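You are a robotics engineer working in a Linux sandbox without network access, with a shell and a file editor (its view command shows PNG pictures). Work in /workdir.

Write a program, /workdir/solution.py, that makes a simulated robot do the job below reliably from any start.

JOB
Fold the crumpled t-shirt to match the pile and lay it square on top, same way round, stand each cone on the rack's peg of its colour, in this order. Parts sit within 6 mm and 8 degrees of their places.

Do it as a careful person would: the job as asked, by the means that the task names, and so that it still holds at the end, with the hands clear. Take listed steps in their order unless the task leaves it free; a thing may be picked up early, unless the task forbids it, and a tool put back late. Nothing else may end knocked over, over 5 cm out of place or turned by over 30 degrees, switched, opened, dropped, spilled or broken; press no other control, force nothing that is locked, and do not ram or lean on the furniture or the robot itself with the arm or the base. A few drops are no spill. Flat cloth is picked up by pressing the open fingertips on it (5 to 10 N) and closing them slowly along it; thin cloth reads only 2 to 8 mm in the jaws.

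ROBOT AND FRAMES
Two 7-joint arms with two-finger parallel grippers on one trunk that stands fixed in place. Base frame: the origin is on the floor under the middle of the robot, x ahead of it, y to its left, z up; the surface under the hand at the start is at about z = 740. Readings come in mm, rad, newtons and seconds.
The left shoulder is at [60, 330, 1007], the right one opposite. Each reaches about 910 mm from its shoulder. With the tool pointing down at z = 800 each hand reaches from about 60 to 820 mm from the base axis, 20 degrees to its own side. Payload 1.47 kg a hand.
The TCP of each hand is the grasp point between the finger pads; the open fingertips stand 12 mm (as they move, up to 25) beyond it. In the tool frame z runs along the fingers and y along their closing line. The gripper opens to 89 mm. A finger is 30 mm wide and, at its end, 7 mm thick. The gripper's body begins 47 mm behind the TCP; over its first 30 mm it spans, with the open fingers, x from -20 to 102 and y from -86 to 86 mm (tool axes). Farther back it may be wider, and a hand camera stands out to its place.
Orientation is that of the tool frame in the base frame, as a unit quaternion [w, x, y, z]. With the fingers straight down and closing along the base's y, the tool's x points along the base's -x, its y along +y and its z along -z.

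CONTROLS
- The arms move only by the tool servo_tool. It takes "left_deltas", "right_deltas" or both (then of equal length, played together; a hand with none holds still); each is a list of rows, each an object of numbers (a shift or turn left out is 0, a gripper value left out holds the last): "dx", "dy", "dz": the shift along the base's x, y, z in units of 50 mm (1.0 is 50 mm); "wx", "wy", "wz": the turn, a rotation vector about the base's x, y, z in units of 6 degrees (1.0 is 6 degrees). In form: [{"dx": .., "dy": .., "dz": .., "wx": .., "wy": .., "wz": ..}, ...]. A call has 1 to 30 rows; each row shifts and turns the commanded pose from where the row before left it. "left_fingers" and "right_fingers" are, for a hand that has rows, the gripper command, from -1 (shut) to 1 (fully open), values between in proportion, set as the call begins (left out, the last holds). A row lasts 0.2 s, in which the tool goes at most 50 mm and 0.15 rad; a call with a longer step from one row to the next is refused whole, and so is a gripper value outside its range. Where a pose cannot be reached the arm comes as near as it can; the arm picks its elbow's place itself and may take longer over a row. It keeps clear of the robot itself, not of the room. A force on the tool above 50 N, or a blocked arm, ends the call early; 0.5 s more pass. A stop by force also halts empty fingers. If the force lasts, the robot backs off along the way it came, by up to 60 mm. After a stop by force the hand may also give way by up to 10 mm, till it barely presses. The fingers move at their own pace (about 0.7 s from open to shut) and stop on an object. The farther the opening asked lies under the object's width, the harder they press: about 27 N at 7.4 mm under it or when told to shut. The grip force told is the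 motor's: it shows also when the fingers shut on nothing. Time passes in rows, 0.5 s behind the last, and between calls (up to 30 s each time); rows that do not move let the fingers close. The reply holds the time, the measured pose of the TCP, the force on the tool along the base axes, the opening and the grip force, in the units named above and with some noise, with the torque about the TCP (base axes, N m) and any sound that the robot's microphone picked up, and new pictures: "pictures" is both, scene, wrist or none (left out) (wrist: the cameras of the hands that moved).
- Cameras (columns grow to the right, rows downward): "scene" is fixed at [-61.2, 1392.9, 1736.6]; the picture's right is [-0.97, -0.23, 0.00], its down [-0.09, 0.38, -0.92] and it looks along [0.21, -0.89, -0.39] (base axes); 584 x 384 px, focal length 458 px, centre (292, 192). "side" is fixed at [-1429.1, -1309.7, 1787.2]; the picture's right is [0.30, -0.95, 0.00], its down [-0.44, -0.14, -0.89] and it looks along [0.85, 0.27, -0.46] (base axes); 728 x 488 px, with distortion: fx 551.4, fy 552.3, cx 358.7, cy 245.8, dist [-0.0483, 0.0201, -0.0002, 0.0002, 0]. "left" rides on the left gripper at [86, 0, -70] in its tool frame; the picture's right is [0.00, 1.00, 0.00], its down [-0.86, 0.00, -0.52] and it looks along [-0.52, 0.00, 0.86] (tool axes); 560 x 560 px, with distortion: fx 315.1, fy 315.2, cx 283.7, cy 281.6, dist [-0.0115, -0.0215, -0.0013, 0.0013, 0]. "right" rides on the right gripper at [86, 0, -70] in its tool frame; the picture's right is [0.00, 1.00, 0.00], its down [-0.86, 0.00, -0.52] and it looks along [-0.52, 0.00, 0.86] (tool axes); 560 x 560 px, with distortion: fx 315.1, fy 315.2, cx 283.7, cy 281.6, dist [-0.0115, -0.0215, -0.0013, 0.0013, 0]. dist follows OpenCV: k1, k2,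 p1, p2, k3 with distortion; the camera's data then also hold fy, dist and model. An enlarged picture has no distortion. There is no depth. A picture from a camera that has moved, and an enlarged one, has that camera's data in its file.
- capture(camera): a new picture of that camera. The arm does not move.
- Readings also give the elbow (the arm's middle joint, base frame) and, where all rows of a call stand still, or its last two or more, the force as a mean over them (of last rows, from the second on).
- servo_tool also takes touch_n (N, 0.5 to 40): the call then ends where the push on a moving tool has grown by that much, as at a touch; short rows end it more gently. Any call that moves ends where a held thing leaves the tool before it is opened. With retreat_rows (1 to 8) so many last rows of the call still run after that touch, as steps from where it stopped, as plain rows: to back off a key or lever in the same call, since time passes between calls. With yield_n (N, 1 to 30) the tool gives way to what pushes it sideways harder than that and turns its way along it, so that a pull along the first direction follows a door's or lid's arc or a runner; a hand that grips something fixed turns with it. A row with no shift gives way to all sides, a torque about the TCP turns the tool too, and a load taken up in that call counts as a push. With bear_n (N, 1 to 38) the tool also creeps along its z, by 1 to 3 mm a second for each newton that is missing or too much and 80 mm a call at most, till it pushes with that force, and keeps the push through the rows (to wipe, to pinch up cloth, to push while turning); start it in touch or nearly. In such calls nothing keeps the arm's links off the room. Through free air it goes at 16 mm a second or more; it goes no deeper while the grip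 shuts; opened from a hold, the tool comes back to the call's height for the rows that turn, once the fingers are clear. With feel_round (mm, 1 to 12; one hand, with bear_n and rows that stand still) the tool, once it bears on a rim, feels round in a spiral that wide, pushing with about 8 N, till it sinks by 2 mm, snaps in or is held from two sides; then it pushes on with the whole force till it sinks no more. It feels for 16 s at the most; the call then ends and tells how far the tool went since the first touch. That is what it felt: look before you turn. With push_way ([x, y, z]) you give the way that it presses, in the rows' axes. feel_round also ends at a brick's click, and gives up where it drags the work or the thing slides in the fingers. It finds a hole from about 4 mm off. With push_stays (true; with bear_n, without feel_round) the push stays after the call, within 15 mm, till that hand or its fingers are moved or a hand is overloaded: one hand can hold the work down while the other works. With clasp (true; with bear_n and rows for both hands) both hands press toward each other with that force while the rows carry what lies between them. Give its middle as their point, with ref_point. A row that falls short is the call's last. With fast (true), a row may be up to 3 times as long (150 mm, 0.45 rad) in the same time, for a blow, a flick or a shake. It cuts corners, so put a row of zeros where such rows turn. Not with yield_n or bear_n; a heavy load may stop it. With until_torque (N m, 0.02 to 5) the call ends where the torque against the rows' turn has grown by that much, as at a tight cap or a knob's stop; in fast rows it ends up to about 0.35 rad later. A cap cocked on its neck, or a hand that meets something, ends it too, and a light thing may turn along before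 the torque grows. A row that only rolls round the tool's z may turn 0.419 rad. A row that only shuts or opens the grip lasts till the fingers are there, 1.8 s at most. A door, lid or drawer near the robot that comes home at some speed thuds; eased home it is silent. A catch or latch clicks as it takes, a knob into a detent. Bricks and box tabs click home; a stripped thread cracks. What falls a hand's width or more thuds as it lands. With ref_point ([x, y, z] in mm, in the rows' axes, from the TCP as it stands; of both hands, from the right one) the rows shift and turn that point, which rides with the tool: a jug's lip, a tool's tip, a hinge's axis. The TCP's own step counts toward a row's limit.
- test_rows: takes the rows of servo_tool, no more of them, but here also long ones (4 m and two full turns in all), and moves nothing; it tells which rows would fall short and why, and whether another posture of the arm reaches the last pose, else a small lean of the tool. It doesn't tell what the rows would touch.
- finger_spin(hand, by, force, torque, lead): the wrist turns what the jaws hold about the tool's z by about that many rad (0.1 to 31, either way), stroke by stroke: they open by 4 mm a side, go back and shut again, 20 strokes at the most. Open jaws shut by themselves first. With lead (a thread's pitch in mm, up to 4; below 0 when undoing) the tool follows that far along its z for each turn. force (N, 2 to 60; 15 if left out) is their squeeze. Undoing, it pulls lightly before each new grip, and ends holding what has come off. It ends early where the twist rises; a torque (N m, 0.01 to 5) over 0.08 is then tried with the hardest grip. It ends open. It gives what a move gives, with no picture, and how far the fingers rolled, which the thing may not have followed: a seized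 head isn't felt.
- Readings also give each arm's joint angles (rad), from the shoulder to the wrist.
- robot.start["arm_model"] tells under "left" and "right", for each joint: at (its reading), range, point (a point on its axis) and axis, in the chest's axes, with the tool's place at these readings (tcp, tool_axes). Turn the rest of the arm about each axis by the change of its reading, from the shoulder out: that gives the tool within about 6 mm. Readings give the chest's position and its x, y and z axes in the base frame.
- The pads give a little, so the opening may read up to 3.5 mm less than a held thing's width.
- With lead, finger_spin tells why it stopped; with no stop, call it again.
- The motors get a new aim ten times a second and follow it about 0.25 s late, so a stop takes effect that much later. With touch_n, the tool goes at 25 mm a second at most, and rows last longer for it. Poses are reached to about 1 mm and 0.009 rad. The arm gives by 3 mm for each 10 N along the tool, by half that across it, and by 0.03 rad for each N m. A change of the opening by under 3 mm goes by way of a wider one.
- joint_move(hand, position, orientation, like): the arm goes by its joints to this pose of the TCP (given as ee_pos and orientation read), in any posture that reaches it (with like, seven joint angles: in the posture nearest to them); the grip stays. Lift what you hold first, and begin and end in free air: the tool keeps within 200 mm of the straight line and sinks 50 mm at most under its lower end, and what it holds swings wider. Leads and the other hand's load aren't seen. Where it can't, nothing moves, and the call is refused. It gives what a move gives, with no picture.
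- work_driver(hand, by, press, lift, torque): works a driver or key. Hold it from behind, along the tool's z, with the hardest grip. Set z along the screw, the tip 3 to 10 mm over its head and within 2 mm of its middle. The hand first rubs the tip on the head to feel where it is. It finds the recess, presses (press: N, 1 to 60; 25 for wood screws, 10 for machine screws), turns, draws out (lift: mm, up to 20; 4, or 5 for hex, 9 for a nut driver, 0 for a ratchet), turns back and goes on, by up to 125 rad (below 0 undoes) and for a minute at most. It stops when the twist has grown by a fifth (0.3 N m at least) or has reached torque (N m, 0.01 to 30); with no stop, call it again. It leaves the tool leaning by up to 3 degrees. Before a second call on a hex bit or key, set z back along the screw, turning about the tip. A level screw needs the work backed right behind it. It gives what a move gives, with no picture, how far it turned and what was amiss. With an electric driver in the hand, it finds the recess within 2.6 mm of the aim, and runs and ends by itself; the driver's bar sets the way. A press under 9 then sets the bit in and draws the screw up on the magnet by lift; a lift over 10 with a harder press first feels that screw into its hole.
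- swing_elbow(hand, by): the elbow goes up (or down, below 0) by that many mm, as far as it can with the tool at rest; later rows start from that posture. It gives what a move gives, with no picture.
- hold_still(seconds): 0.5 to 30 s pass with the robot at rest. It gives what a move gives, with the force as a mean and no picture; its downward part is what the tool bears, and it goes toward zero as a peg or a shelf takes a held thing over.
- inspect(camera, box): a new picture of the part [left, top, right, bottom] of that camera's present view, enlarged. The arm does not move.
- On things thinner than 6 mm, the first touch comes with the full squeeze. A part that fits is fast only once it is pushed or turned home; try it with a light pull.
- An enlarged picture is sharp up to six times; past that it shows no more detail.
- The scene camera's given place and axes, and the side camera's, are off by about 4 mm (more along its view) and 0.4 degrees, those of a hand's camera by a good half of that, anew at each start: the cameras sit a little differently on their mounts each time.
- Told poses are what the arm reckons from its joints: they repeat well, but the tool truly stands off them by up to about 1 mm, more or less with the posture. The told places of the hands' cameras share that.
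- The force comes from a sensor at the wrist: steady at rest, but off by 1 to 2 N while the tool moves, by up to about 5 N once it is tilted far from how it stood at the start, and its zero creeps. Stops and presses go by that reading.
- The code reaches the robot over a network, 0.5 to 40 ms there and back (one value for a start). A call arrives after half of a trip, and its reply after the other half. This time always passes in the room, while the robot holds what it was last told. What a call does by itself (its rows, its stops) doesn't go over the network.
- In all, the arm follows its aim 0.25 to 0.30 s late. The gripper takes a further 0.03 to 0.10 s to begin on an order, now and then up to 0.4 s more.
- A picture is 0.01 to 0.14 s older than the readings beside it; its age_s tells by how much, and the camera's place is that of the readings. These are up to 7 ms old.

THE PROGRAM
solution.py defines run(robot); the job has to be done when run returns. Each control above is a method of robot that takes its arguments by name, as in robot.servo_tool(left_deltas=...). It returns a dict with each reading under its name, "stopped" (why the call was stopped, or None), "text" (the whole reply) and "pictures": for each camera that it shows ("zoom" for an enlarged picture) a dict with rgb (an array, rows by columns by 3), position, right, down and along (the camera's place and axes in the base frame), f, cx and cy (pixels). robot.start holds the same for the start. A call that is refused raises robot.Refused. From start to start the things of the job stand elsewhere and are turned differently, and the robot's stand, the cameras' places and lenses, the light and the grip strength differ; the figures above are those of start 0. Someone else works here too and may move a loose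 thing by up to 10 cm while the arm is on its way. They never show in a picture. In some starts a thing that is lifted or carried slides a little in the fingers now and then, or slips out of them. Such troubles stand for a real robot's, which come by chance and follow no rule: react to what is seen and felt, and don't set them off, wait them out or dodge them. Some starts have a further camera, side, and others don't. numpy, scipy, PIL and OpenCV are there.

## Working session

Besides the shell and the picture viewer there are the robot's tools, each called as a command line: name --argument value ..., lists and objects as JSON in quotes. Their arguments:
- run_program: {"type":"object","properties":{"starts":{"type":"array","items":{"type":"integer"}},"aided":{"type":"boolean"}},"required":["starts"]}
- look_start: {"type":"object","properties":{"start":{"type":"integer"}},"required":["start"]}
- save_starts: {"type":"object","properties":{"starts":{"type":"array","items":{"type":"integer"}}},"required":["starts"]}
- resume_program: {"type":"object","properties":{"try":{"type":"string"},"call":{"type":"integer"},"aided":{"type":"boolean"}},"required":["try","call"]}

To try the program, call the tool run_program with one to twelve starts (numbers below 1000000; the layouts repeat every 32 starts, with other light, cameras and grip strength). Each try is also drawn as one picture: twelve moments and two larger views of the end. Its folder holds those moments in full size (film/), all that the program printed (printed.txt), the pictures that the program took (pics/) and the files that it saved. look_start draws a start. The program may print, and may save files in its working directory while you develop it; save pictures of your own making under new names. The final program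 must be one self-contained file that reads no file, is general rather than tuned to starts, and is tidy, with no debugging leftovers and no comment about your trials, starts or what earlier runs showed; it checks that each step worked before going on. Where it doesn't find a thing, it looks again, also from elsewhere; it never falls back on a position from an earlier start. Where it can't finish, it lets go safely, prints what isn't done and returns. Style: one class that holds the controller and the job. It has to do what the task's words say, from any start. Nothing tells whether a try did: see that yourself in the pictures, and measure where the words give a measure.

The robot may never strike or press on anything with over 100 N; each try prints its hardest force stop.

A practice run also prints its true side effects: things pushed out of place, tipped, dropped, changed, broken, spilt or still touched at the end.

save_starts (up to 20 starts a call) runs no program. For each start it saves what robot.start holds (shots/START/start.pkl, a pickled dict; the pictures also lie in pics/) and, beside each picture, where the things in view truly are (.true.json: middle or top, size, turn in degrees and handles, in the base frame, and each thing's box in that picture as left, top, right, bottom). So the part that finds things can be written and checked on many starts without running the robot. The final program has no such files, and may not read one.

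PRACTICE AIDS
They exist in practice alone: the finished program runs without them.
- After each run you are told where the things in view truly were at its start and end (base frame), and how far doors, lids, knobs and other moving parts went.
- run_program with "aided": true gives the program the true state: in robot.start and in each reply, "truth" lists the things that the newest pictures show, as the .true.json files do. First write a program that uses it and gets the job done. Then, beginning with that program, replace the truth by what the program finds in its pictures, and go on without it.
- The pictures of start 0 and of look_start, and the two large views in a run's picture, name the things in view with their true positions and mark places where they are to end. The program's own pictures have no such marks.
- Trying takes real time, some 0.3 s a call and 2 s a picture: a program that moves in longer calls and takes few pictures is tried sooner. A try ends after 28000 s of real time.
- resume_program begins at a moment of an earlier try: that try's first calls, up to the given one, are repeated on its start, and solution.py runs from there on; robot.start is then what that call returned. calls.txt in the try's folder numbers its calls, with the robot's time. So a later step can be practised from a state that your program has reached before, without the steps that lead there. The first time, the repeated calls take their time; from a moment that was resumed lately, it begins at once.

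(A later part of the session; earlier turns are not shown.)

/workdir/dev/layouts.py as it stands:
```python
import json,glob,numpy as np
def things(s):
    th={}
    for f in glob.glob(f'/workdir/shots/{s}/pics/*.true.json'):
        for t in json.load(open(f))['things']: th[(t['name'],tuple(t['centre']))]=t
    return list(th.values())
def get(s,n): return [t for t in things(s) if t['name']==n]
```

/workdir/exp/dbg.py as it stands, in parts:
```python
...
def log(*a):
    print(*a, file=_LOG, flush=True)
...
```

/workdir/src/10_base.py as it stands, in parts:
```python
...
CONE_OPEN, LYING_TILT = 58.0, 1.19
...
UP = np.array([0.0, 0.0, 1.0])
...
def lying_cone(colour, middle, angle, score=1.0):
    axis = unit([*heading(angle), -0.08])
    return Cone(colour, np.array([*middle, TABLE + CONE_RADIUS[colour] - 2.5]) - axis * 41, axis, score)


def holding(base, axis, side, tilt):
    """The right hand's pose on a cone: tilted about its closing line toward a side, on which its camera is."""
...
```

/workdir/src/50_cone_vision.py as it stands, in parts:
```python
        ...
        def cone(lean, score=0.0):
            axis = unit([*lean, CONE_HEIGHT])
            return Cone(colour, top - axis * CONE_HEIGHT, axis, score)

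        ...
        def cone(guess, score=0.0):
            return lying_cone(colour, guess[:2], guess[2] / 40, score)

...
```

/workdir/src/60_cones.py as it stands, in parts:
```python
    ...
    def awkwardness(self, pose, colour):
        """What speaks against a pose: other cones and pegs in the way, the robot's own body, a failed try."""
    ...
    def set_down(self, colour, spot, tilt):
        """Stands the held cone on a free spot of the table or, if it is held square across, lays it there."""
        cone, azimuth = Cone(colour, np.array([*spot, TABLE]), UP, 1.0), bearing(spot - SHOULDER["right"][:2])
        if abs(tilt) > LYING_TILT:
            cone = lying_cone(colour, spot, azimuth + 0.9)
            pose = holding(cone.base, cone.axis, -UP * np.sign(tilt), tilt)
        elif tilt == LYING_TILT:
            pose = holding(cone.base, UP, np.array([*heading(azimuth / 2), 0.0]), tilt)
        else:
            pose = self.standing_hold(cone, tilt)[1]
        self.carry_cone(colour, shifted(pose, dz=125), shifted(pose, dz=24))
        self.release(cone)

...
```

run_program --starts '[19,20,21,28,30,9]' --aided true

```text
start 19: the program ran to its end; ended at 223 s after 156 calls; force stops 0; side effects: none; picture: runs/021_start19/film.png
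truly, at the start (base frame, mm): teal t-shirt middle [640.0, 377.0, 772.0], its own corners (two of the hem, then the upper outer ends) [[561.0, 388.0, 741.0], [634.0, 382.0, 741.0], [669.0, 270.0, 741.0], [601.0, 463.0, 741.0]], the middle of its top edge [717.0, 338.0, 745.0], 20% lying open; peg rack middle [559.0, -484.0, 768.0], turned -57.0 degrees; batch thread cone middle [287.0, -234.0, 782.0], turned -32.0 degrees; batch thread cone middle [219.0, -429.0, 782.0], turned -178.0 degrees; batch thread cone middle [279.0, -576.0, 782.0], turned 1.0 degrees; batch thread cone middle [377.0, -452.0, 788.0], turned -102.0 degrees; batch thread cone middle [303.0, -299.0, 782.0], turned 91.0 degrees; folded teal t-shirt middle [368.0, 324.0, 798.0], turned -84.0 degrees; folded teal t-shirt middle [375.0, 322.0, 777.0], turned -83.0 degrees; folded teal t-shirt middle [373.0, 325.0, 756.0], turned -86.0 degrees; thread board middle [317.0, -425.0, 743.0], turned -90.0 degrees; t-shirt board middle [373.0, 323.0, 743.0], turned -84.0 degrees
truly, at the end (base frame, mm): teal t-shirt middle [640.0, 377.0, 772.0], its own corners (two of the hem, then the upper outer ends) [[561.0, 388.0, 741.0], [634.0, 382.0, 741.0], [669.0, 270.0, 741.0], [601.0, 463.0, 741.0]], the middle of its top edge [717.0, 338.0, 745.0], 20% lying open; peg rack middle [559.0, -484.0, 768.0], turned -57.0 degrees; batch thread cone middle [546.0, -405.0, 798.0], turned 20.0 degrees; batch thread cone middle [586.0, -466.0, 798.0], turned 174.0 degrees; batch thread cone middle [625.0, -525.0, 798.0], turned 2.0 degrees; batch thread cone middle [512.0, -470.0, 798.0], turned -102.0 degrees; batch thread cone middle [552.0, -529.0, 798.0], turned 91.0 degrees; hemmed pair of shorts middle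 [582.0, -725.0, 771.0], its own corners (two of the hem, then the upper outer ends) [[567.0, -707.0, 741.0], [569.0, -789.0, 741.0], [634.0, -785.0, 743.0], [634.0, -664.0, 742.0]], the middle of its top edge [644.0, -723.0, 741.0], 16% lying open; thread board middle [317.0, -425.0, 743.0], turned -90.0 degrees; folded teal t-shirt middle [368.0, 324.0, 798.0], turned -84.0 degrees; folded teal t-shirt middle [375.0, 322.0, 777.0], turned -83.0 degrees
left over set()

start 20: the program ran to its end; ended at 286 s after 189 calls; force stops 0; side effects: none; picture: runs/021_start20/film.png
truly, at the start (base frame, mm): teal t-shirt middle [793.0, 303.0, 772.0], its own corners (two of the hem, then the upper outer ends) [[719.0, 274.0, 741.0], [785.0, 304.0, 741.0], [871.0, 225.0, 741.0], [717.0, 359.0, 741.0]], the middle of its top edge [880.0, 308.0, 745.0], 20% lying open; peg rack middle [609.0, -540.0, 768.0], turned -69.0 degrees; batch thread cone middle [362.0, -486.0, 788.0], turned 9.0 degrees; batch thread cone middle [326.0, -570.0, 782.0], turned -148.0 degrees; batch thread cone middle [458.0, -349.0, 757.0], turned -10.0 degrees; batch thread cone middle [415.0, -569.0, 788.0], turned -102.0 degrees; batch thread cone middle [309.0, -368.0, 755.0], turned -122.0 degrees; folded teal t-shirt middle [456.0, 241.0, 798.0], turned -81.0 degrees; thread board middle [417.0, -525.0, 743.0], turned -90.0 degrees; folded teal t-shirt middle [462.0, 240.0, 777.0], turned -80.0 degrees; folded teal t-shirt middle [461.0, 242.0, 756.0], turned -82.0 degrees; t-shirt board middle [460.0, 241.0, 743.0], turned -81.0 degrees; elastic spindle middle [487.0, -890.0, 768.0], turned -90.0 degrees
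truly, at the end (base frame, mm): teal t-shirt middle [793.0, 303.0, 772.0], its own corners (two of the hem, then the upper outer ends) [[719.0, 274.0, 741.0], [785.0, 304.0, 741.0], [871.0, 225.0, 741.0], [717.0, 359.0, 741.0]], the middle of its top edge [880.0, 308.0, 745.0], 20% lying open; peg rack middle [609.0, -540.0, 768.0], turned -69.0 degrees; batch thread cone middle [612.0, -461.0, 798.0], turned 79.0 degrees; batch thread cone middle [639.0, -527.0, 798.0], turned -147.0 degrees; batch thread cone middle [665.0, -594.0, 798.0], turned -66.0 degrees; batch thread cone middle [565.0, -516.0, 798.0], turned -102.0 degrees; batch thread cone middle [590.0, -584.0, 798.0], turned 15.0 degrees; hemmed pair of shorts middle [682.0, -825.0, 771.0], its own corners (two of the hem, then the upper outer ends) [[667.0, -807.0, 741.0], [669.0, -889.0, 741.0], [734.0, -885.0, 743.0], [734.0, -764.0, 742.0]], the middle of its top edge [744.0, -823.0, 741.0], 16% lying open; thread board middle [417.0, -525.0, 743.0], turned -90.0 degrees
truly, parts that move: mailer right inner wall turns from 90 (shut) to 0 (open) degrees: 0 at the start, 0 to 0 on the way, 0 at the end; mailer right front ear turns from 90 (shut) to 0 (open) degrees: -0 at the start, -0 to -0 on the way, -0 at the end; mailer front wall turns from 90 (shut) to 0 (open) degrees: 0 at the start, 0 to 0 on the way, 0 at the end; mailer right outer wall turns from 90 (shut) to 0 (open) degrees: 0 at the start, 0 to 0 on the way, 0 at the end
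left over set()

start 21: the program ran to its end; ended at 215 s after 153 calls; force stops 0; side effects: none; picture: runs/021_start21/film.png
truly, at the start (base frame, mm): teal t-shirt middle [689.0, 522.0, 772.0], its own corners (two of the hem, then the upper outer ends) [[610.0, 529.0, 741.0], [683.0, 527.0, 741.0], [723.0, 417.0, 741.0], [646.0, 606.0, 741.0]], the middle of its top edge [769.0, 487.0, 745.0], 20% lying open; peg rack middle [601.0, -131.0, 768.0], turned -77.0 degrees; batch thread cone middle [546.0, -392.0, 782.0], turned -65.0 degrees; batch thread cone middle [457.0, -458.0, 782.0], turned -85.0 degrees; batch thread cone middle [423.0, -124.0, 782.0], turned 63.0 degrees; batch thread cone middle [410.0, -216.0, 788.0], turned 144.0 degrees; batch thread cone middle [308.0, -51.0, 782.0], turned 56.0 degrees; thread board middle [367.0, -275.0, 743.0], turned -90.0 degrees; folded teal t-shirt middle [421.0, 486.0, 798.0], turned -77.0 degrees; folded teal t-shirt middle [428.0, 485.0, 777.0], turned -76.0 degrees; folded teal t-shirt middle [426.0, 488.0, 756.0], turned -79.0 degrees; t-shirt board middle [426.0, 486.0, 743.0], turned -77.0 degrees
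truly, at the end (base frame, mm): teal t-shirt middle [689.0, 522.0, 772.0], its own corners (two of the hem, then the upper outer ends) [[610.0, 529.0, 741.0], [683.0, 527.0, 741.0], [723.0, 417.0, 741.0], [646.0, 606.0, 741.0]], the middle of its top edge [769.0, 487.0, 745.0], 20% lying open; peg rack middle [601.0, -131.0, 768.0], turned -77.0 degrees; batch thread cone middle [616.0, -54.0, 798.0], turned -65.0 degrees; batch thread cone middle [632.0, -123.0, 798.0], turned -102.0 degrees; batch thread cone middle [649.0, -195.0, 798.0], turned 26.0 degrees; batch thread cone middle [561.0, -103.0, 798.0], turned 144.0 degrees; batch thread cone middle [577.0, -173.0, 798.0], turned 22.0 degrees; folded teal t-shirt middle [421.0, 486.0, 798.0], turned -77.0 degrees; folded teal t-shirt middle [428.0, 485.0, 777.0], turned -76.0 degrees; folded teal t-shirt middle [426.0, 488.0, 756.0], turned -79.0 degrees; t-shirt board middle [426.0, 486.0, 743.0], turned -77.0 degrees; thread board middle [367.0, -275.0, 743.0], turned -90.0 degrees
left over set()

start 28: the program ran to its end; ended at 542 s after 375 calls; force stops 0; side effects: none; picture: runs/021_start28/film.png
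truly, at the start (base frame, mm): teal t-shirt middle [706.0, 592.0, 772.0], its own corners (two of the hem, then the upper outer ends) [[631.0, 568.0, 741.0], [699.0, 594.0, 741.0], [779.0, 509.0, 741.0], [634.0, 653.0, 741.0]], the middle of its top edge [793.0, 591.0, 745.0], 21% lying open; peg rack middle [607.0, -251.0, 768.0], turned -154.0 degrees; batch thread cone middle [348.0, -216.0, 788.0], turned 84.0 degrees; batch thread cone middle [262.0, -357.0, 782.0], turned -76.0 degrees; batch thread cone middle [313.0, -85.0, 782.0], turned 167.0 degrees; batch thread cone middle [476.0, -449.0, 782.0], turned -29.0 degrees; batch thread cone middle [493.0, -319.0, 764.0], turned 70.0 degrees; thread board middle [373.0, -286.0, 743.0], turned -93.0 degrees
truly, at the end (base frame, mm): teal t-shirt middle [706.0, 592.0, 772.0], its own corners (two of the hem, then the upper outer ends) [[631.0, 568.0, 741.0], [699.0, 594.0, 741.0], [779.0, 509.0, 741.0], [634.0, 653.0, 741.0]], the middle of its top edge [793.0, 591.0, 745.0], 21% lying open; peg rack middle [608.0, -251.0, 768.0], turned -154.0 degrees; batch thread cone middle [686.0, -248.0, 798.0], turned 84.0 degrees; batch thread cone middle [621.0, -281.0, 798.0], turned -42.0 degrees; batch thread cone middle [556.0, -311.0, 798.0], turned 168.0 degrees; batch thread cone middle [627.0, -206.0, 798.0], turned -31.0 degrees; batch thread cone middle [539.0, 62.0, 755.0], turned -173.0 degrees; folded teal t-shirt middle [426.0, 508.0, 798.0], turned -85.0 degrees; hemmed pair of shorts middle [632.0, -575.0, 771.0], its own corners (two of the hem, then the upper outer ends) [[617.0, -557.0, 741.0], [619.0, -639.0, 741.0], [683.0, -635.0, 743.0], [684.0, -514.0, 742.0]], the middle of its top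 edge [694.0, -573.0, 741.0], 16% lying open; folded teal t-shirt middle [432.0, 506.0, 777.0], turned -84.0 degrees; folded teal t-shirt middle [430.0, 508.0, 756.0], turned -86.0 degrees; thread board middle [373.0, -286.0, 743.0], turned -93.0 degrees; t-shirt board middle [430.0, 507.0, 743.0], turned -85.0 degrees
the white cone won't stand
the white cone won't stand
the white cone won't stand
the white cone won't stand
left over {'white'}

start 30: the program ran to its end; ended at 197 s after 138 calls; force stops 0; side effects: none; picture: runs/021_start30/film.png
truly, at the start (base frame, mm): teal t-shirt middle [646.0, 654.0, 772.0], its own corners (two of the hem, then the upper outer ends) [[567.0, 653.0, 741.0], [640.0, 658.0, 741.0], [691.0, 554.0, 741.0], [595.0, 734.0, 741.0]], the middle of its top edge [729.0, 628.0, 745.0], 21% lying open; peg rack middle [554.0, -91.0, 768.0], turned 67.0 degrees; batch thread cone middle [284.0, -105.0, 786.0], turned 166.0 degrees; batch thread cone middle [414.0, -353.0, 782.0], turned -165.0 degrees; batch thread cone middle [324.0, -382.0, 782.0], turned 16.0 degrees; batch thread cone middle [284.0, -223.0, 788.0], turned 174.0 degrees; batch thread cone middle [221.0, -124.0, 782.0], turned 85.0 degrees; thread board middle [317.0, -225.0, 743.0], turned -90.0 degrees; folded teal t-shirt middle [378.0, 578.0, 798.0], turned -85.0 degrees; folded teal t-shirt middle [385.0, 576.0, 777.0], turned -84.0 degrees; folded teal t-shirt middle [383.0, 579.0, 756.0], turned -86.0 degrees
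truly, at the end (base frame, mm): teal t-shirt middle [646.0, 654.0, 772.0], its own corners (two of the hem, then the upper outer ends) [[567.0, 653.0, 741.0], [640.0, 658.0, 741.0], [691.0, 554.0, 741.0], [595.0, 734.0, 741.0]], the middle of its top edge [729.0, 628.0, 745.0], 21% lying open; peg rack middle [554.0, -91.0, 768.0], turned 67.0 degrees; batch thread cone middle [497.0, -147.0, 798.0], turned -176.0 degrees; batch thread cone middle [524.0, -79.0, 798.0], turned -149.0 degrees; batch thread cone middle [553.0, -13.0, 798.0], turned 15.0 degrees; batch thread cone middle [569.0, -138.0, 798.0], turned 173.0 degrees; batch thread cone middle [598.0, -71.0, 798.0], turned 93.0 degrees; folded teal t-shirt middle [378.0, 578.0, 798.0], turned -85.0 degrees; folded teal t-shirt middle [385.0, 576.0, 777.0], turned -84.0 degrees; folded teal t-shirt middle [383.0, 579.0, 756.0], turned -86.0 degrees; t-shirt board middle [383.0, 577.0, 743.0], turned -85.0 degrees; thread board middle [317.0, -225.0, 743.0], turned -90.0 degrees
left over set()

start 9: the program ran to its end; ended at 278 s after 186 calls; force stops 0; side effects: none; picture: runs/021_start9/film.png
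truly, at the start (base frame, mm): teal t-shirt middle [648.0, 185.0, 772.0], its own corners (two of the hem, then the upper outer ends) [[569.0, 180.0, 741.0], [641.0, 188.0, 741.0], [697.0, 86.0, 741.0], [594.0, 262.0, 741.0]], the middle of its top edge [732.0, 161.0, 745.0], 20% lying open; peg rack middle [543.0, -518.0, 768.0], turned -130.0 degrees; batch thread cone middle [300.0, -502.0, 785.0], turned 106.0 degrees; batch thread cone middle [387.0, -506.0, 786.0], turned 4.0 degrees; batch thread cone middle [436.0, -683.0, 782.0], turned -24.0 degrees; batch thread cone middle [470.0, -840.0, 782.0], turned 116.0 degrees; batch thread cone middle [218.0, -605.0, 782.0], turned 12.0 degrees; folded teal t-shirt middle [369.0, 164.0, 798.0], turned -85.0 degrees; folded teal t-shirt middle [376.0, 162.0, 777.0], turned -84.0 degrees; folded teal t-shirt middle [374.0, 165.0, 756.0], turned -86.0 degrees; t-shirt board middle [374.0, 163.0, 743.0], turned -85.0 degrees; thread board middle [317.0, -625.0, 743.0], turned -90.0 degrees
truly, at the end (base frame, mm): teal t-shirt middle [648.0, 185.0, 772.0], its own corners (two of the hem, then the upper outer ends) [[569.0, 180.0, 741.0], [641.0, 188.0, 741.0], [697.0, 86.0, 741.0], [594.0, 262.0, 741.0]], the middle of its top edge [732.0, 161.0, 745.0], 20% lying open; peg rack middle [543.0, -518.0, 768.0], turned -130.0 degrees; batch thread cone middle [614.0, -482.0, 798.0], turned 104.0 degrees; batch thread cone middle [569.0, -538.0, 798.0], turned -2.0 degrees; batch thread cone middle [521.0, -593.0, 798.0], turned -24.0 degrees; batch thread cone middle [540.0, -469.0, 798.0], turned 117.0 degrees; batch thread cone middle [494.0, -525.0, 798.0], turned 72.0 degrees; thread board middle [317.0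, -625.0, 743.0], turned -90.0 degrees
left over set()
```

```bash
cd /workdir; grep -E '^== (measured white|TROUBLE|calib)' runs/021_start28/log.txt | cut -c1-160 | sed 's/| was.*| true/| true/' | head -6; n=$(grep -n 'measured white' runs/021_start28/log.txt | sed -n 2p | cut -d: -f1); sed -n "$((n-4)),$((n+14))p" runs/021_start28/log.txt | cut -c1-130; grep -h -E 'SHORT|feel|felt' runs/021*/log.txt | cut -c1-200 | head; python3 - <<'E'
import re,glob,numpy as np
E=[]
for f in glob.glob('/workdir/runs/021*/log.txt'):
    for l in open(f):
        m=re.match(r'== measured (\w+) \[(.*?)\] tilt(\d+).*true \(\[(.*?)\], (\d+)',l)
        if m and int(m[5])<50: E.append([*(np.array(m[2].split(),float)-np.array(m[4].split(','),float)),int(m[3])-int(m[5])])
        elif 'measured None' in l: print(f[-20:],l[:150])
E=np.array(E); print(len(E),E.mean(0).round(1),E.std(0).round(1),abs(E).max(0))
E
C=3 python3 dev/grid.py 021 450 cleared
```

```text
== calibrated True [ 608.4 -251.9  359.2] [-2.5  0.2 -1.7]
== measured white [ 488.6 -321.1  755.4] tilt95 s0.37 | true ([493.0, -319.0, 764.0], 82, 70.0)
== measured white [540.8  67.5 755.4] tilt95 s0.48 | true ([538.0, 67.0, 755.0], 94, -172.0)
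== measured white [542.   60.1 755.4] tilt95 s0.48 | true ([540.0, 60.0, 755.0], 94, -173.0)
== measured white [542.   60.6 755.4] tilt95 s0.48 | true ([539.0, 60.0, 755.0], 94, -173.0)
== TROUBLE the white cone won't stand
#50 se5 t75 | R 592,82,915 y-158 l-0,-0 w88.8 F0,-0,-0 J0.6,0.8,0.2  
#51 ca0 t75  
#52 se11 t78 | R 541,65,903 y-87 l0,-5 w58.1 F0,-0,-0 J0.4,0.7,0.4  
#53 ca0 t78  
== measured white [540.8  67.5 755.4] tilt95 s0.48 | was white [540.7  67.6 755.4] tilt95 s0.48 | true ([538.0, 67.0, 755.0], 94, 
#54 se3 t79 | R 541,66,853 y-87 l0,-5 w58.1 F0,-0,0 J0.4,0.7,0.4  
#55 se18 t84 | R 541,66,768 y-87 l0,-5 w58.1 F0,-0,0 J0.5,0.8,0.3  
#56 se2 t85 | R 541,66,768 y-87 l0,-5 w44.0 F0,-0,0 J0.5,0.8,0.3  
#57 se1 t86 | R 541,66,768 y-87 l0,-5 w31.8 F0,-0,0 J0.5,0.8,0.3  
#58 se2 t87 | R 541,66,793 y-87 l0,-5 w31.8 F0,-0,-0 J0.4,0.8,0.4  
#59 se3 t88 | R 540,66,903 y-87 l0,-5 w31.8 F0,-0,0 J0.4,0.7,0.4  
#60 se1 t89 | R 540,60,893 y-89 l0,-5 w31.8 F-0,-1,-0 J0.4,0.6,0.4  
#61 se3 t90 | R 540,59,790 y-89 l-0,-5 w31.8 F-0,-0,-0 J0.4,0.8,0.3  
#62 se17 t93 | R 541,58,768 y-89 l-0,-5 w31.8 F0,-0,0 J0.4,0.8,0.3 STOP stopped in row 13 (right hand): the force on the tool chan
#63 se1 t94 | R 540,59,769 y-89 l-0,-4 w31.8 F0,-1,-0 J0.4,0.8,0.3  
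#64 se3 t95 | R 540,59,769 y-89 l-0,-4 w50.0 F0,-1,-0 J0.4,0.8,0.3  
#65 se6 t97 | R 540,64,898 y-89 l-0,-4 w50.0 F0,-0,-1 J0.4,0.6,0.4  
#66 se5 t98 | R 592,82,916 y-158 l-0,-0 w88.8 F0,-1,0 J0.6,0.8,0.2  
#67 ca0 t98  
41 [ 0.1  0.3 -0.6  0. ] [0.6 0.7 0.6 0.2] [1.3 1.3 1.4 1. ]
(900, 1350, 3)
```

View /workdir/dev/v.jpg

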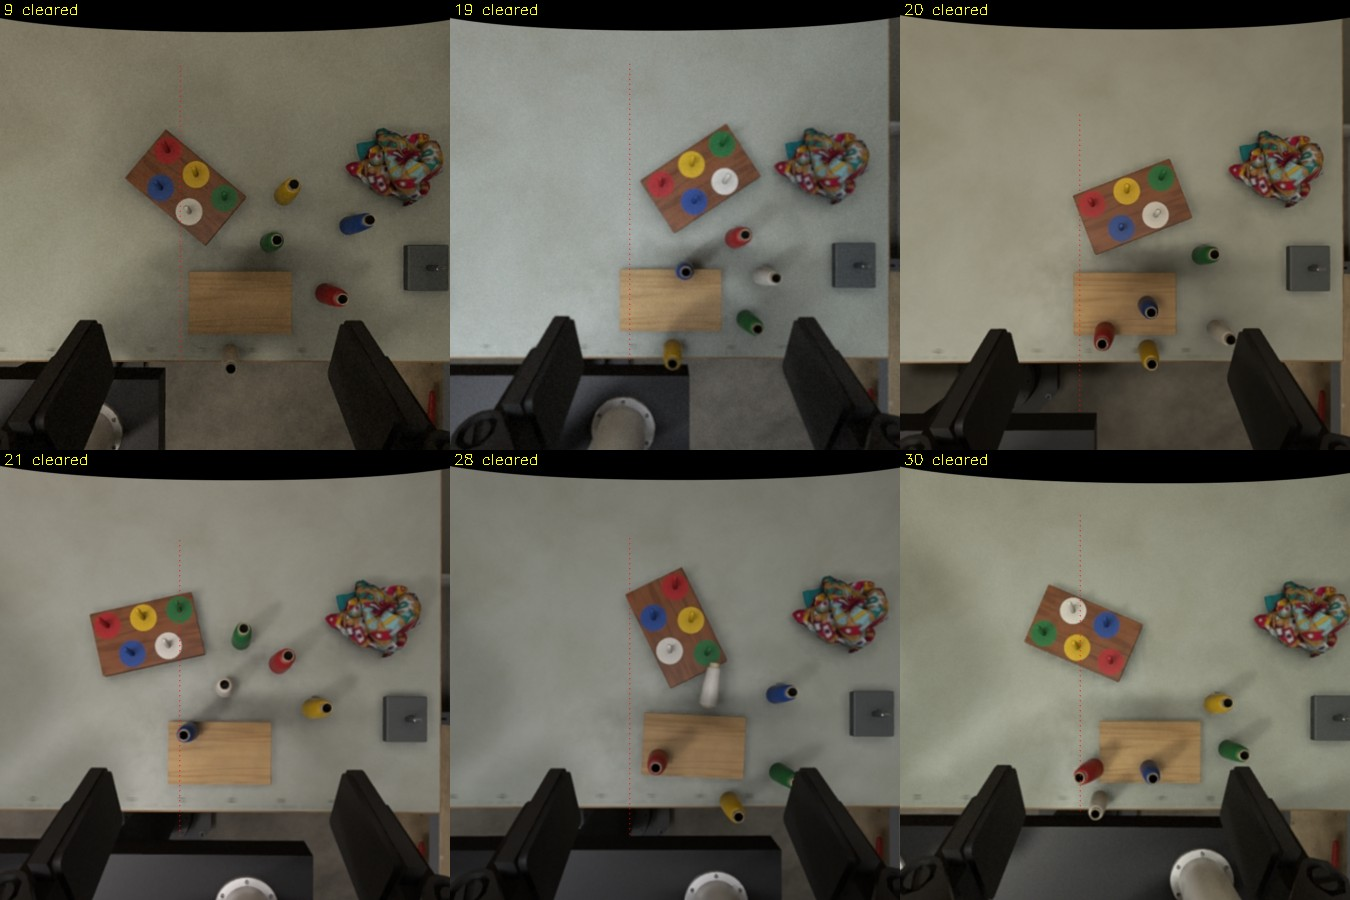

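```bash
cd /workdir && python3 - <<'E'
s=open('/workdir/src/60_cones.py').read()
s=s.replace('''            cone = lying_cone(colour, spot, azimuth + 0.9)
            pose = holding(cone.base, cone.axis, -UP * np.sign(tilt), tilt)
''','''            cone = min((lying_cone(colour, spot, azimuth + turn) for turn in (1.0, 1.4, 1.8, 2.2, -1.0, -1.4, -1.8, -2.2)),
                       key=lambda cone: sum(self.awkwardness(holding(cone.base, cone.axis, -UP * np.sign(own), own), colour) for own in (tilt, LYING_TILT)))
            pose = holding(cone.base, cone.axis, -UP * np.sign(tilt), tilt)
''')
open('/workdir/src/60_cones.py','w').write(s)
E
C=6 python3 dev/grid.py 019 300 d_lay2 h_pile
```

```text
(1200, 1800, 3)
```

View /workdir/dev/v.jpg

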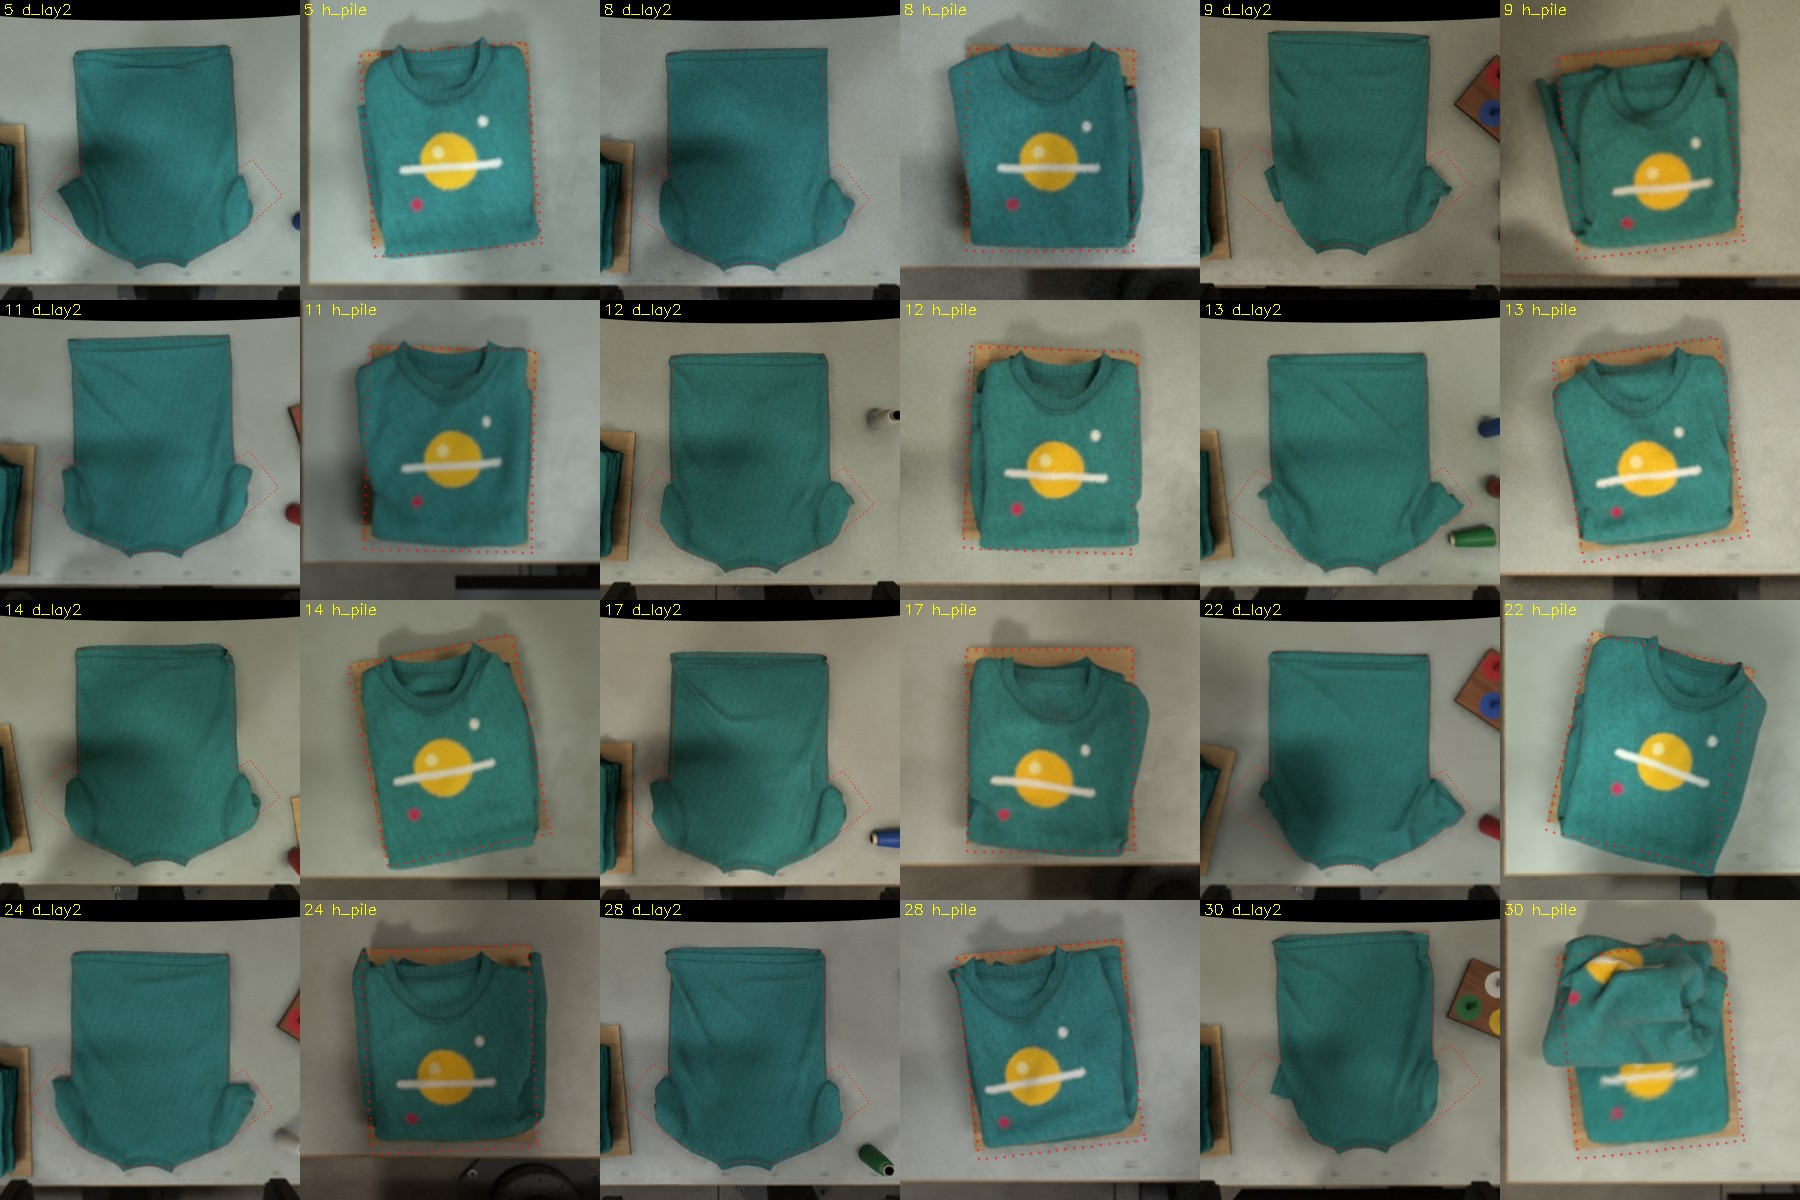

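```bash
cd /workdir && C=8 python3 dev/grid.py 019 240 e_half f_sides g_pack i_side; for s in 5 8 9 11 12 13 14 17 22 24 28; do echo $s $(grep -h -E '== (d_lay2|f_sides|g_pack|h_pile)' runs/019_start$s/log.txt | sed "s/.*top_z'://; s/}//" | tr '\n' ' ') $(grep '^variant' runs/019_start$s/log.txt | grep -o "'half_fold.*'spread_up" | cut -c1-50); done
```

```text
(1440, 1920, 3)
5 771.0 785.0 791.0 848.0 'half_fold': 86, 'half_hem': 88, 'skew': 0.0, 'spr
8 771.0 781.0 797.0 845.0 'half_fold': 90, 'half_hem': 88, 'skew': 0.0, 'spr
9 768.0 788.0 823.0 850.0 'half_fold': 86, 'half_hem': 88, 'skew': -0.1, 'sp
11 775.0 783.0 788.0 850.0 'half_fold': 90, 'half_hem': 88, 'skew': 0.1, 'spr
12 772.0 783.0 790.0 847.0 'half_fold': 90, 'half_hem': 88, 'skew': 0.0, 'spr
13 773.0 788.0 801.0 853.0 'half_fold': 90, 'half_hem': 88, 'skew': 0.1, 'spr
14 773.0 781.0 782.0 849.0 'half_fold': 86, 'half_hem': 88, 'skew': 0.0, 'spr
17 776.0 784.0 790.0 851.0 'half_fold': 90, 'half_hem': 88, 'skew': 0.1, 'spr
22 769.0 780.0 802.0 848.0 'half_fold': 90, 'half_hem': 88, 'skew': 0.0, 'spr
24 768.0 792.0 789.0 844.0 'half_fold': 86, 'half_hem': 88, 'skew': -0.1, 'sp
28 777.0 798.0 792.0 850.0 'half_fold': 86, 'half_hem': 88, 'skew': -0.1, 'sp
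```

View /workdir/dev/v.jpg

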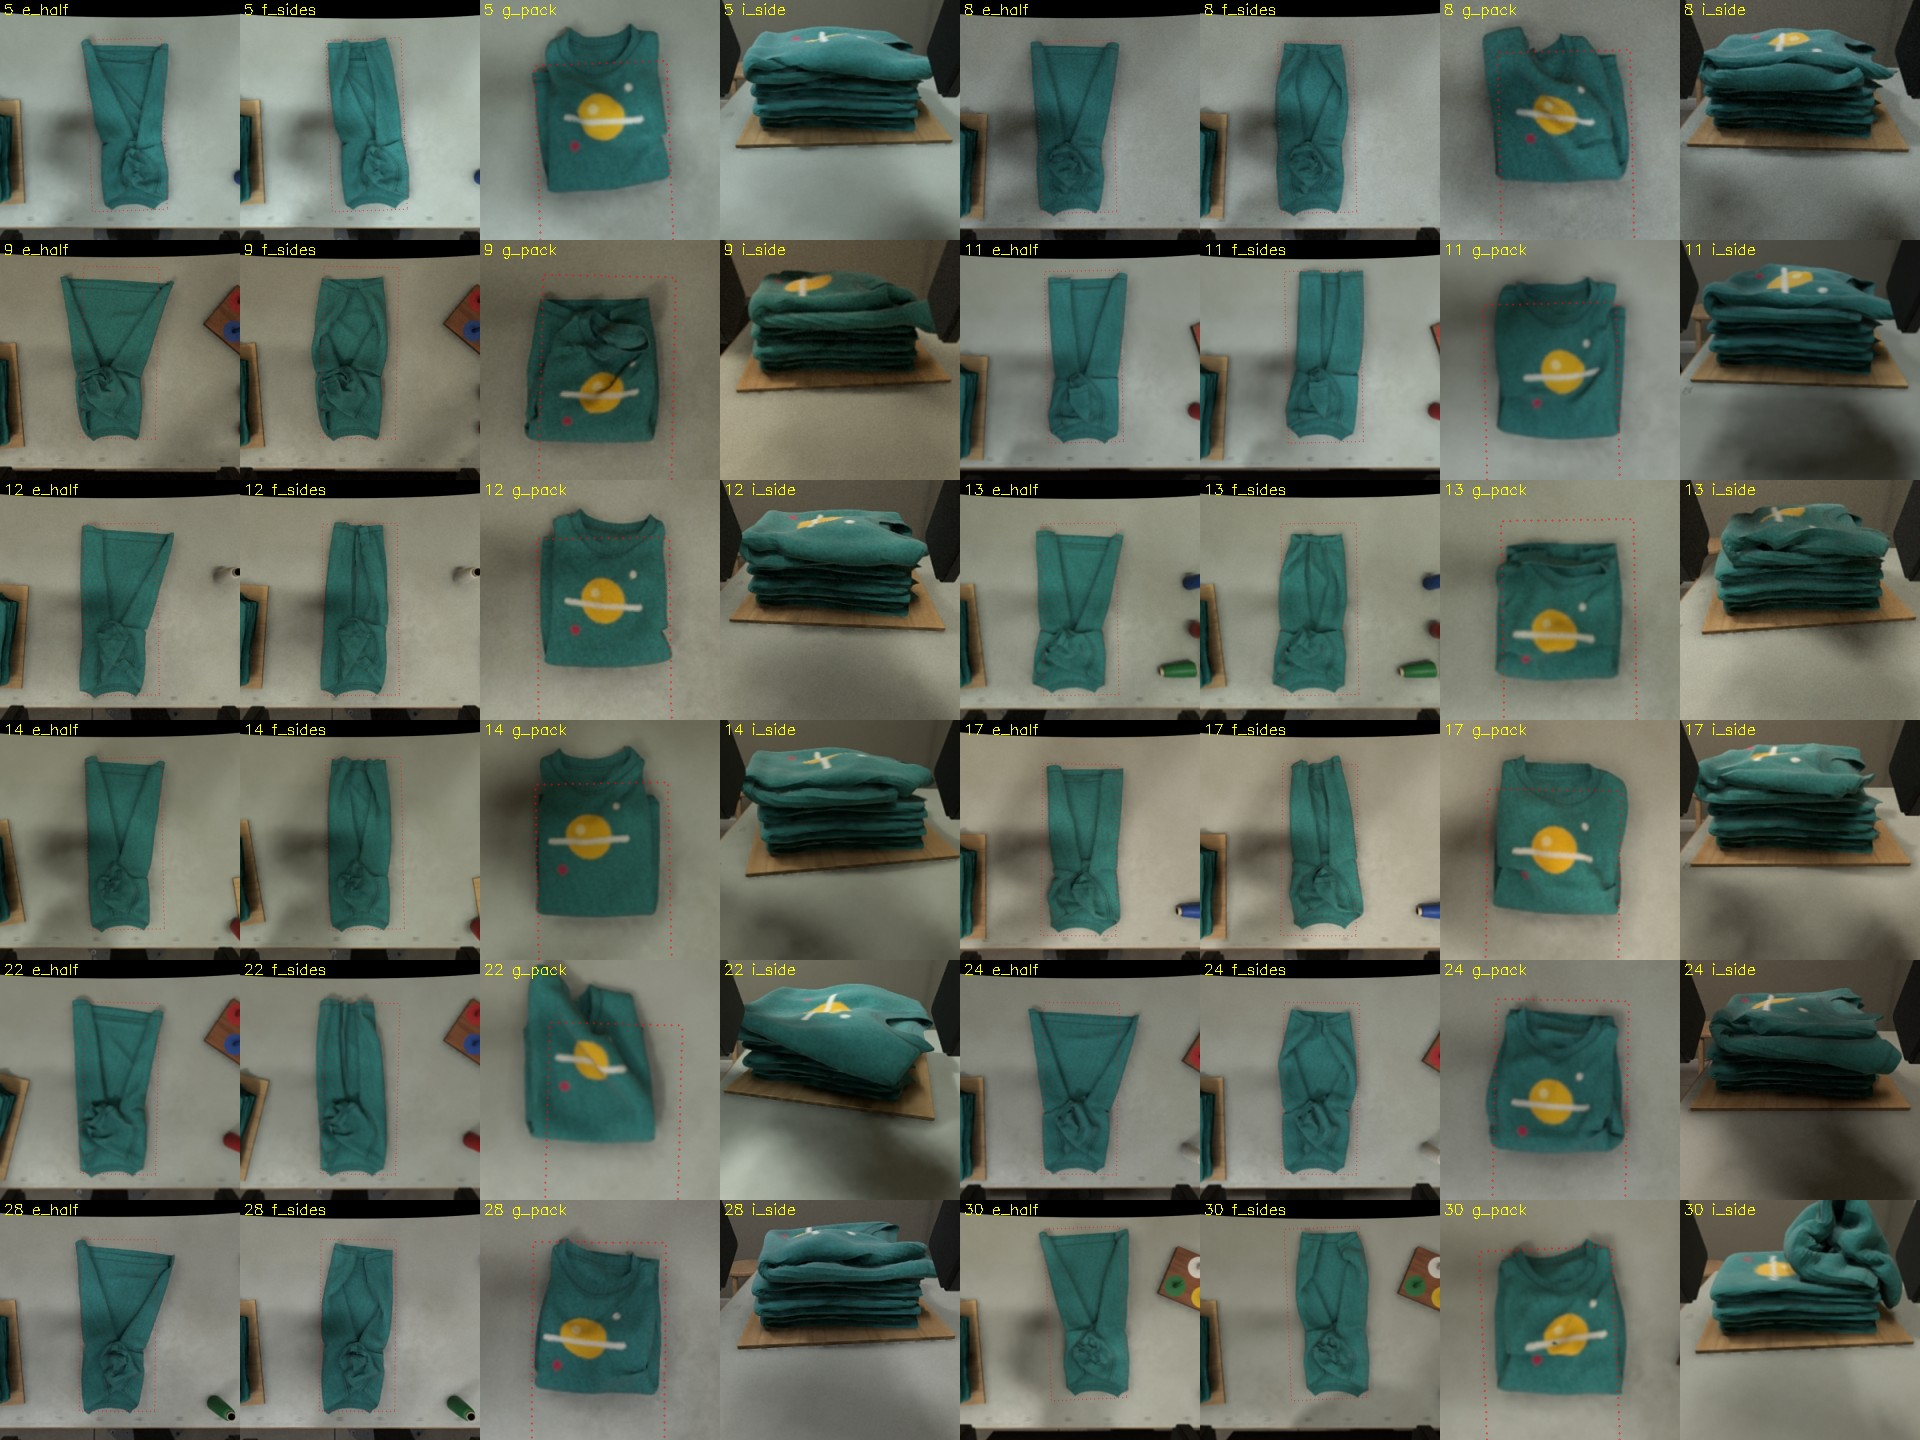

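```bash
cd /workdir && python3 - <<'E'
import sys; sys.path.insert(0,'dev')
from layouts import *
print(get(5,'teal t-shirt')[0]); print(get(5,'folded teal t-shirt')[0])
E
grep -h -E '^pack' runs/019*/log.txt | sed 's/.*array(\[\([0-9. ,]*\)\]))$/\1/' | tr '\n' ';'; echo; tail -22 runs/019_start30/log.txt | cut -c1-210 | grep -E 'SHORT|STOP|TROUBLE'; tail -1 runs/019_start5/calls.txt; grep -E '^(==|#[0-9]+ ca)' runs/019_start5/log.txt | grep -B1 '^==' | grep -o -E '^#[0-9]+ ca0 t[0-9]+|^== \w+' | tr '\n' ' '
```

```text
{'name': 'teal t-shirt', 'centre': [800.0, 443.0, 772.0], 'corners': [[726.0, 528.0, 744.0], [800.0, 316.0, 748.0], [875.0, 365.0, 742.0], [772.0, 562.0, 743.0]], 'top_z': 851.0, 'own_corners': [[725.0, 469.0, 741.0], [795.0, 449.0, 741.0], [808.0, 333.0, 741.0], [778.0, 535.0, 741.0]], 'lies_open': 0.2, 'neck': [869.0, 390.0, 745.0], 'box': [400, 366, 555, 461]}
{'name': 'folded teal t-shirt', 'centre': [481.0, 430.0, 798.0], 'size': [189.0, 229.0, 21.0], 'yaw': -87.0, 'tilt': 0, 'foot_top_z': [787.0, 808.0], 'box': [474, 112, 601, 330]}
219.129675  , 177.73941899;210.39681761, 174.03428765;190.34580723, 171.83001246;227.87954082, 166.37095989;209.99273126, 175.58322806;226.2015005 , 165.63865064;196.20949598, 180.69884877;199.89998595, 168.84631949;206.11427544, 177.05347368;220.27558203, 175.81587921;206.83465982, 184.08479399;198.67673375, 176.55545336;
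#122 se25 t276 | L 494,624,1039 y276 l1,-15 w6.8 F0,-7,0 J-1.3,0.4,0.8 | R 488,467,1030 y-264 l24,66 w6.4 F-2,10,-1 J1.0,1.3,0.3  ['right SHORT: row 22 (row 22: the arm is stretched; short by 10.0 mm and 0.017 
#123 se16 t278 | L 439,655,987 y276 l2,-15 w6.8 F0,-7,0 J-0.4,0.2,-0.5 | R 438,494,986 y-264 l23,69 w6.4 F-2,9,-1 J1.1,1.4,0.3  ['right SHORT: row 4 (row 4: the arm is stretched; short by 11.0 mm and 0.0 rad)']
#125 se10 t281 | L 431,658,986 y276 l2,-14 w24.1 F0,-0,0 J-0.4,0.2,-0.5 | R 434,492,983 y-264 l26,76 w24.4 F-3,4,-0 J1.1,1.5,0.6  ['right SHORT: row 2 (row 2: the arm is stretched; short by 4.0 mm and 0.122 rad
138 290.3 s capture
#15 ca0 t26 == b_drag #29 ca0 t59 == c_lay1 #51 ca0 t104 == d_lay2 #63 ca0 t122 == d_spread #83 ca0 t168 == e_half #103 ca0 t213 == f_sides #124 ca0 t261 == g_pack #136 ca0 t288 == h_pile 
```

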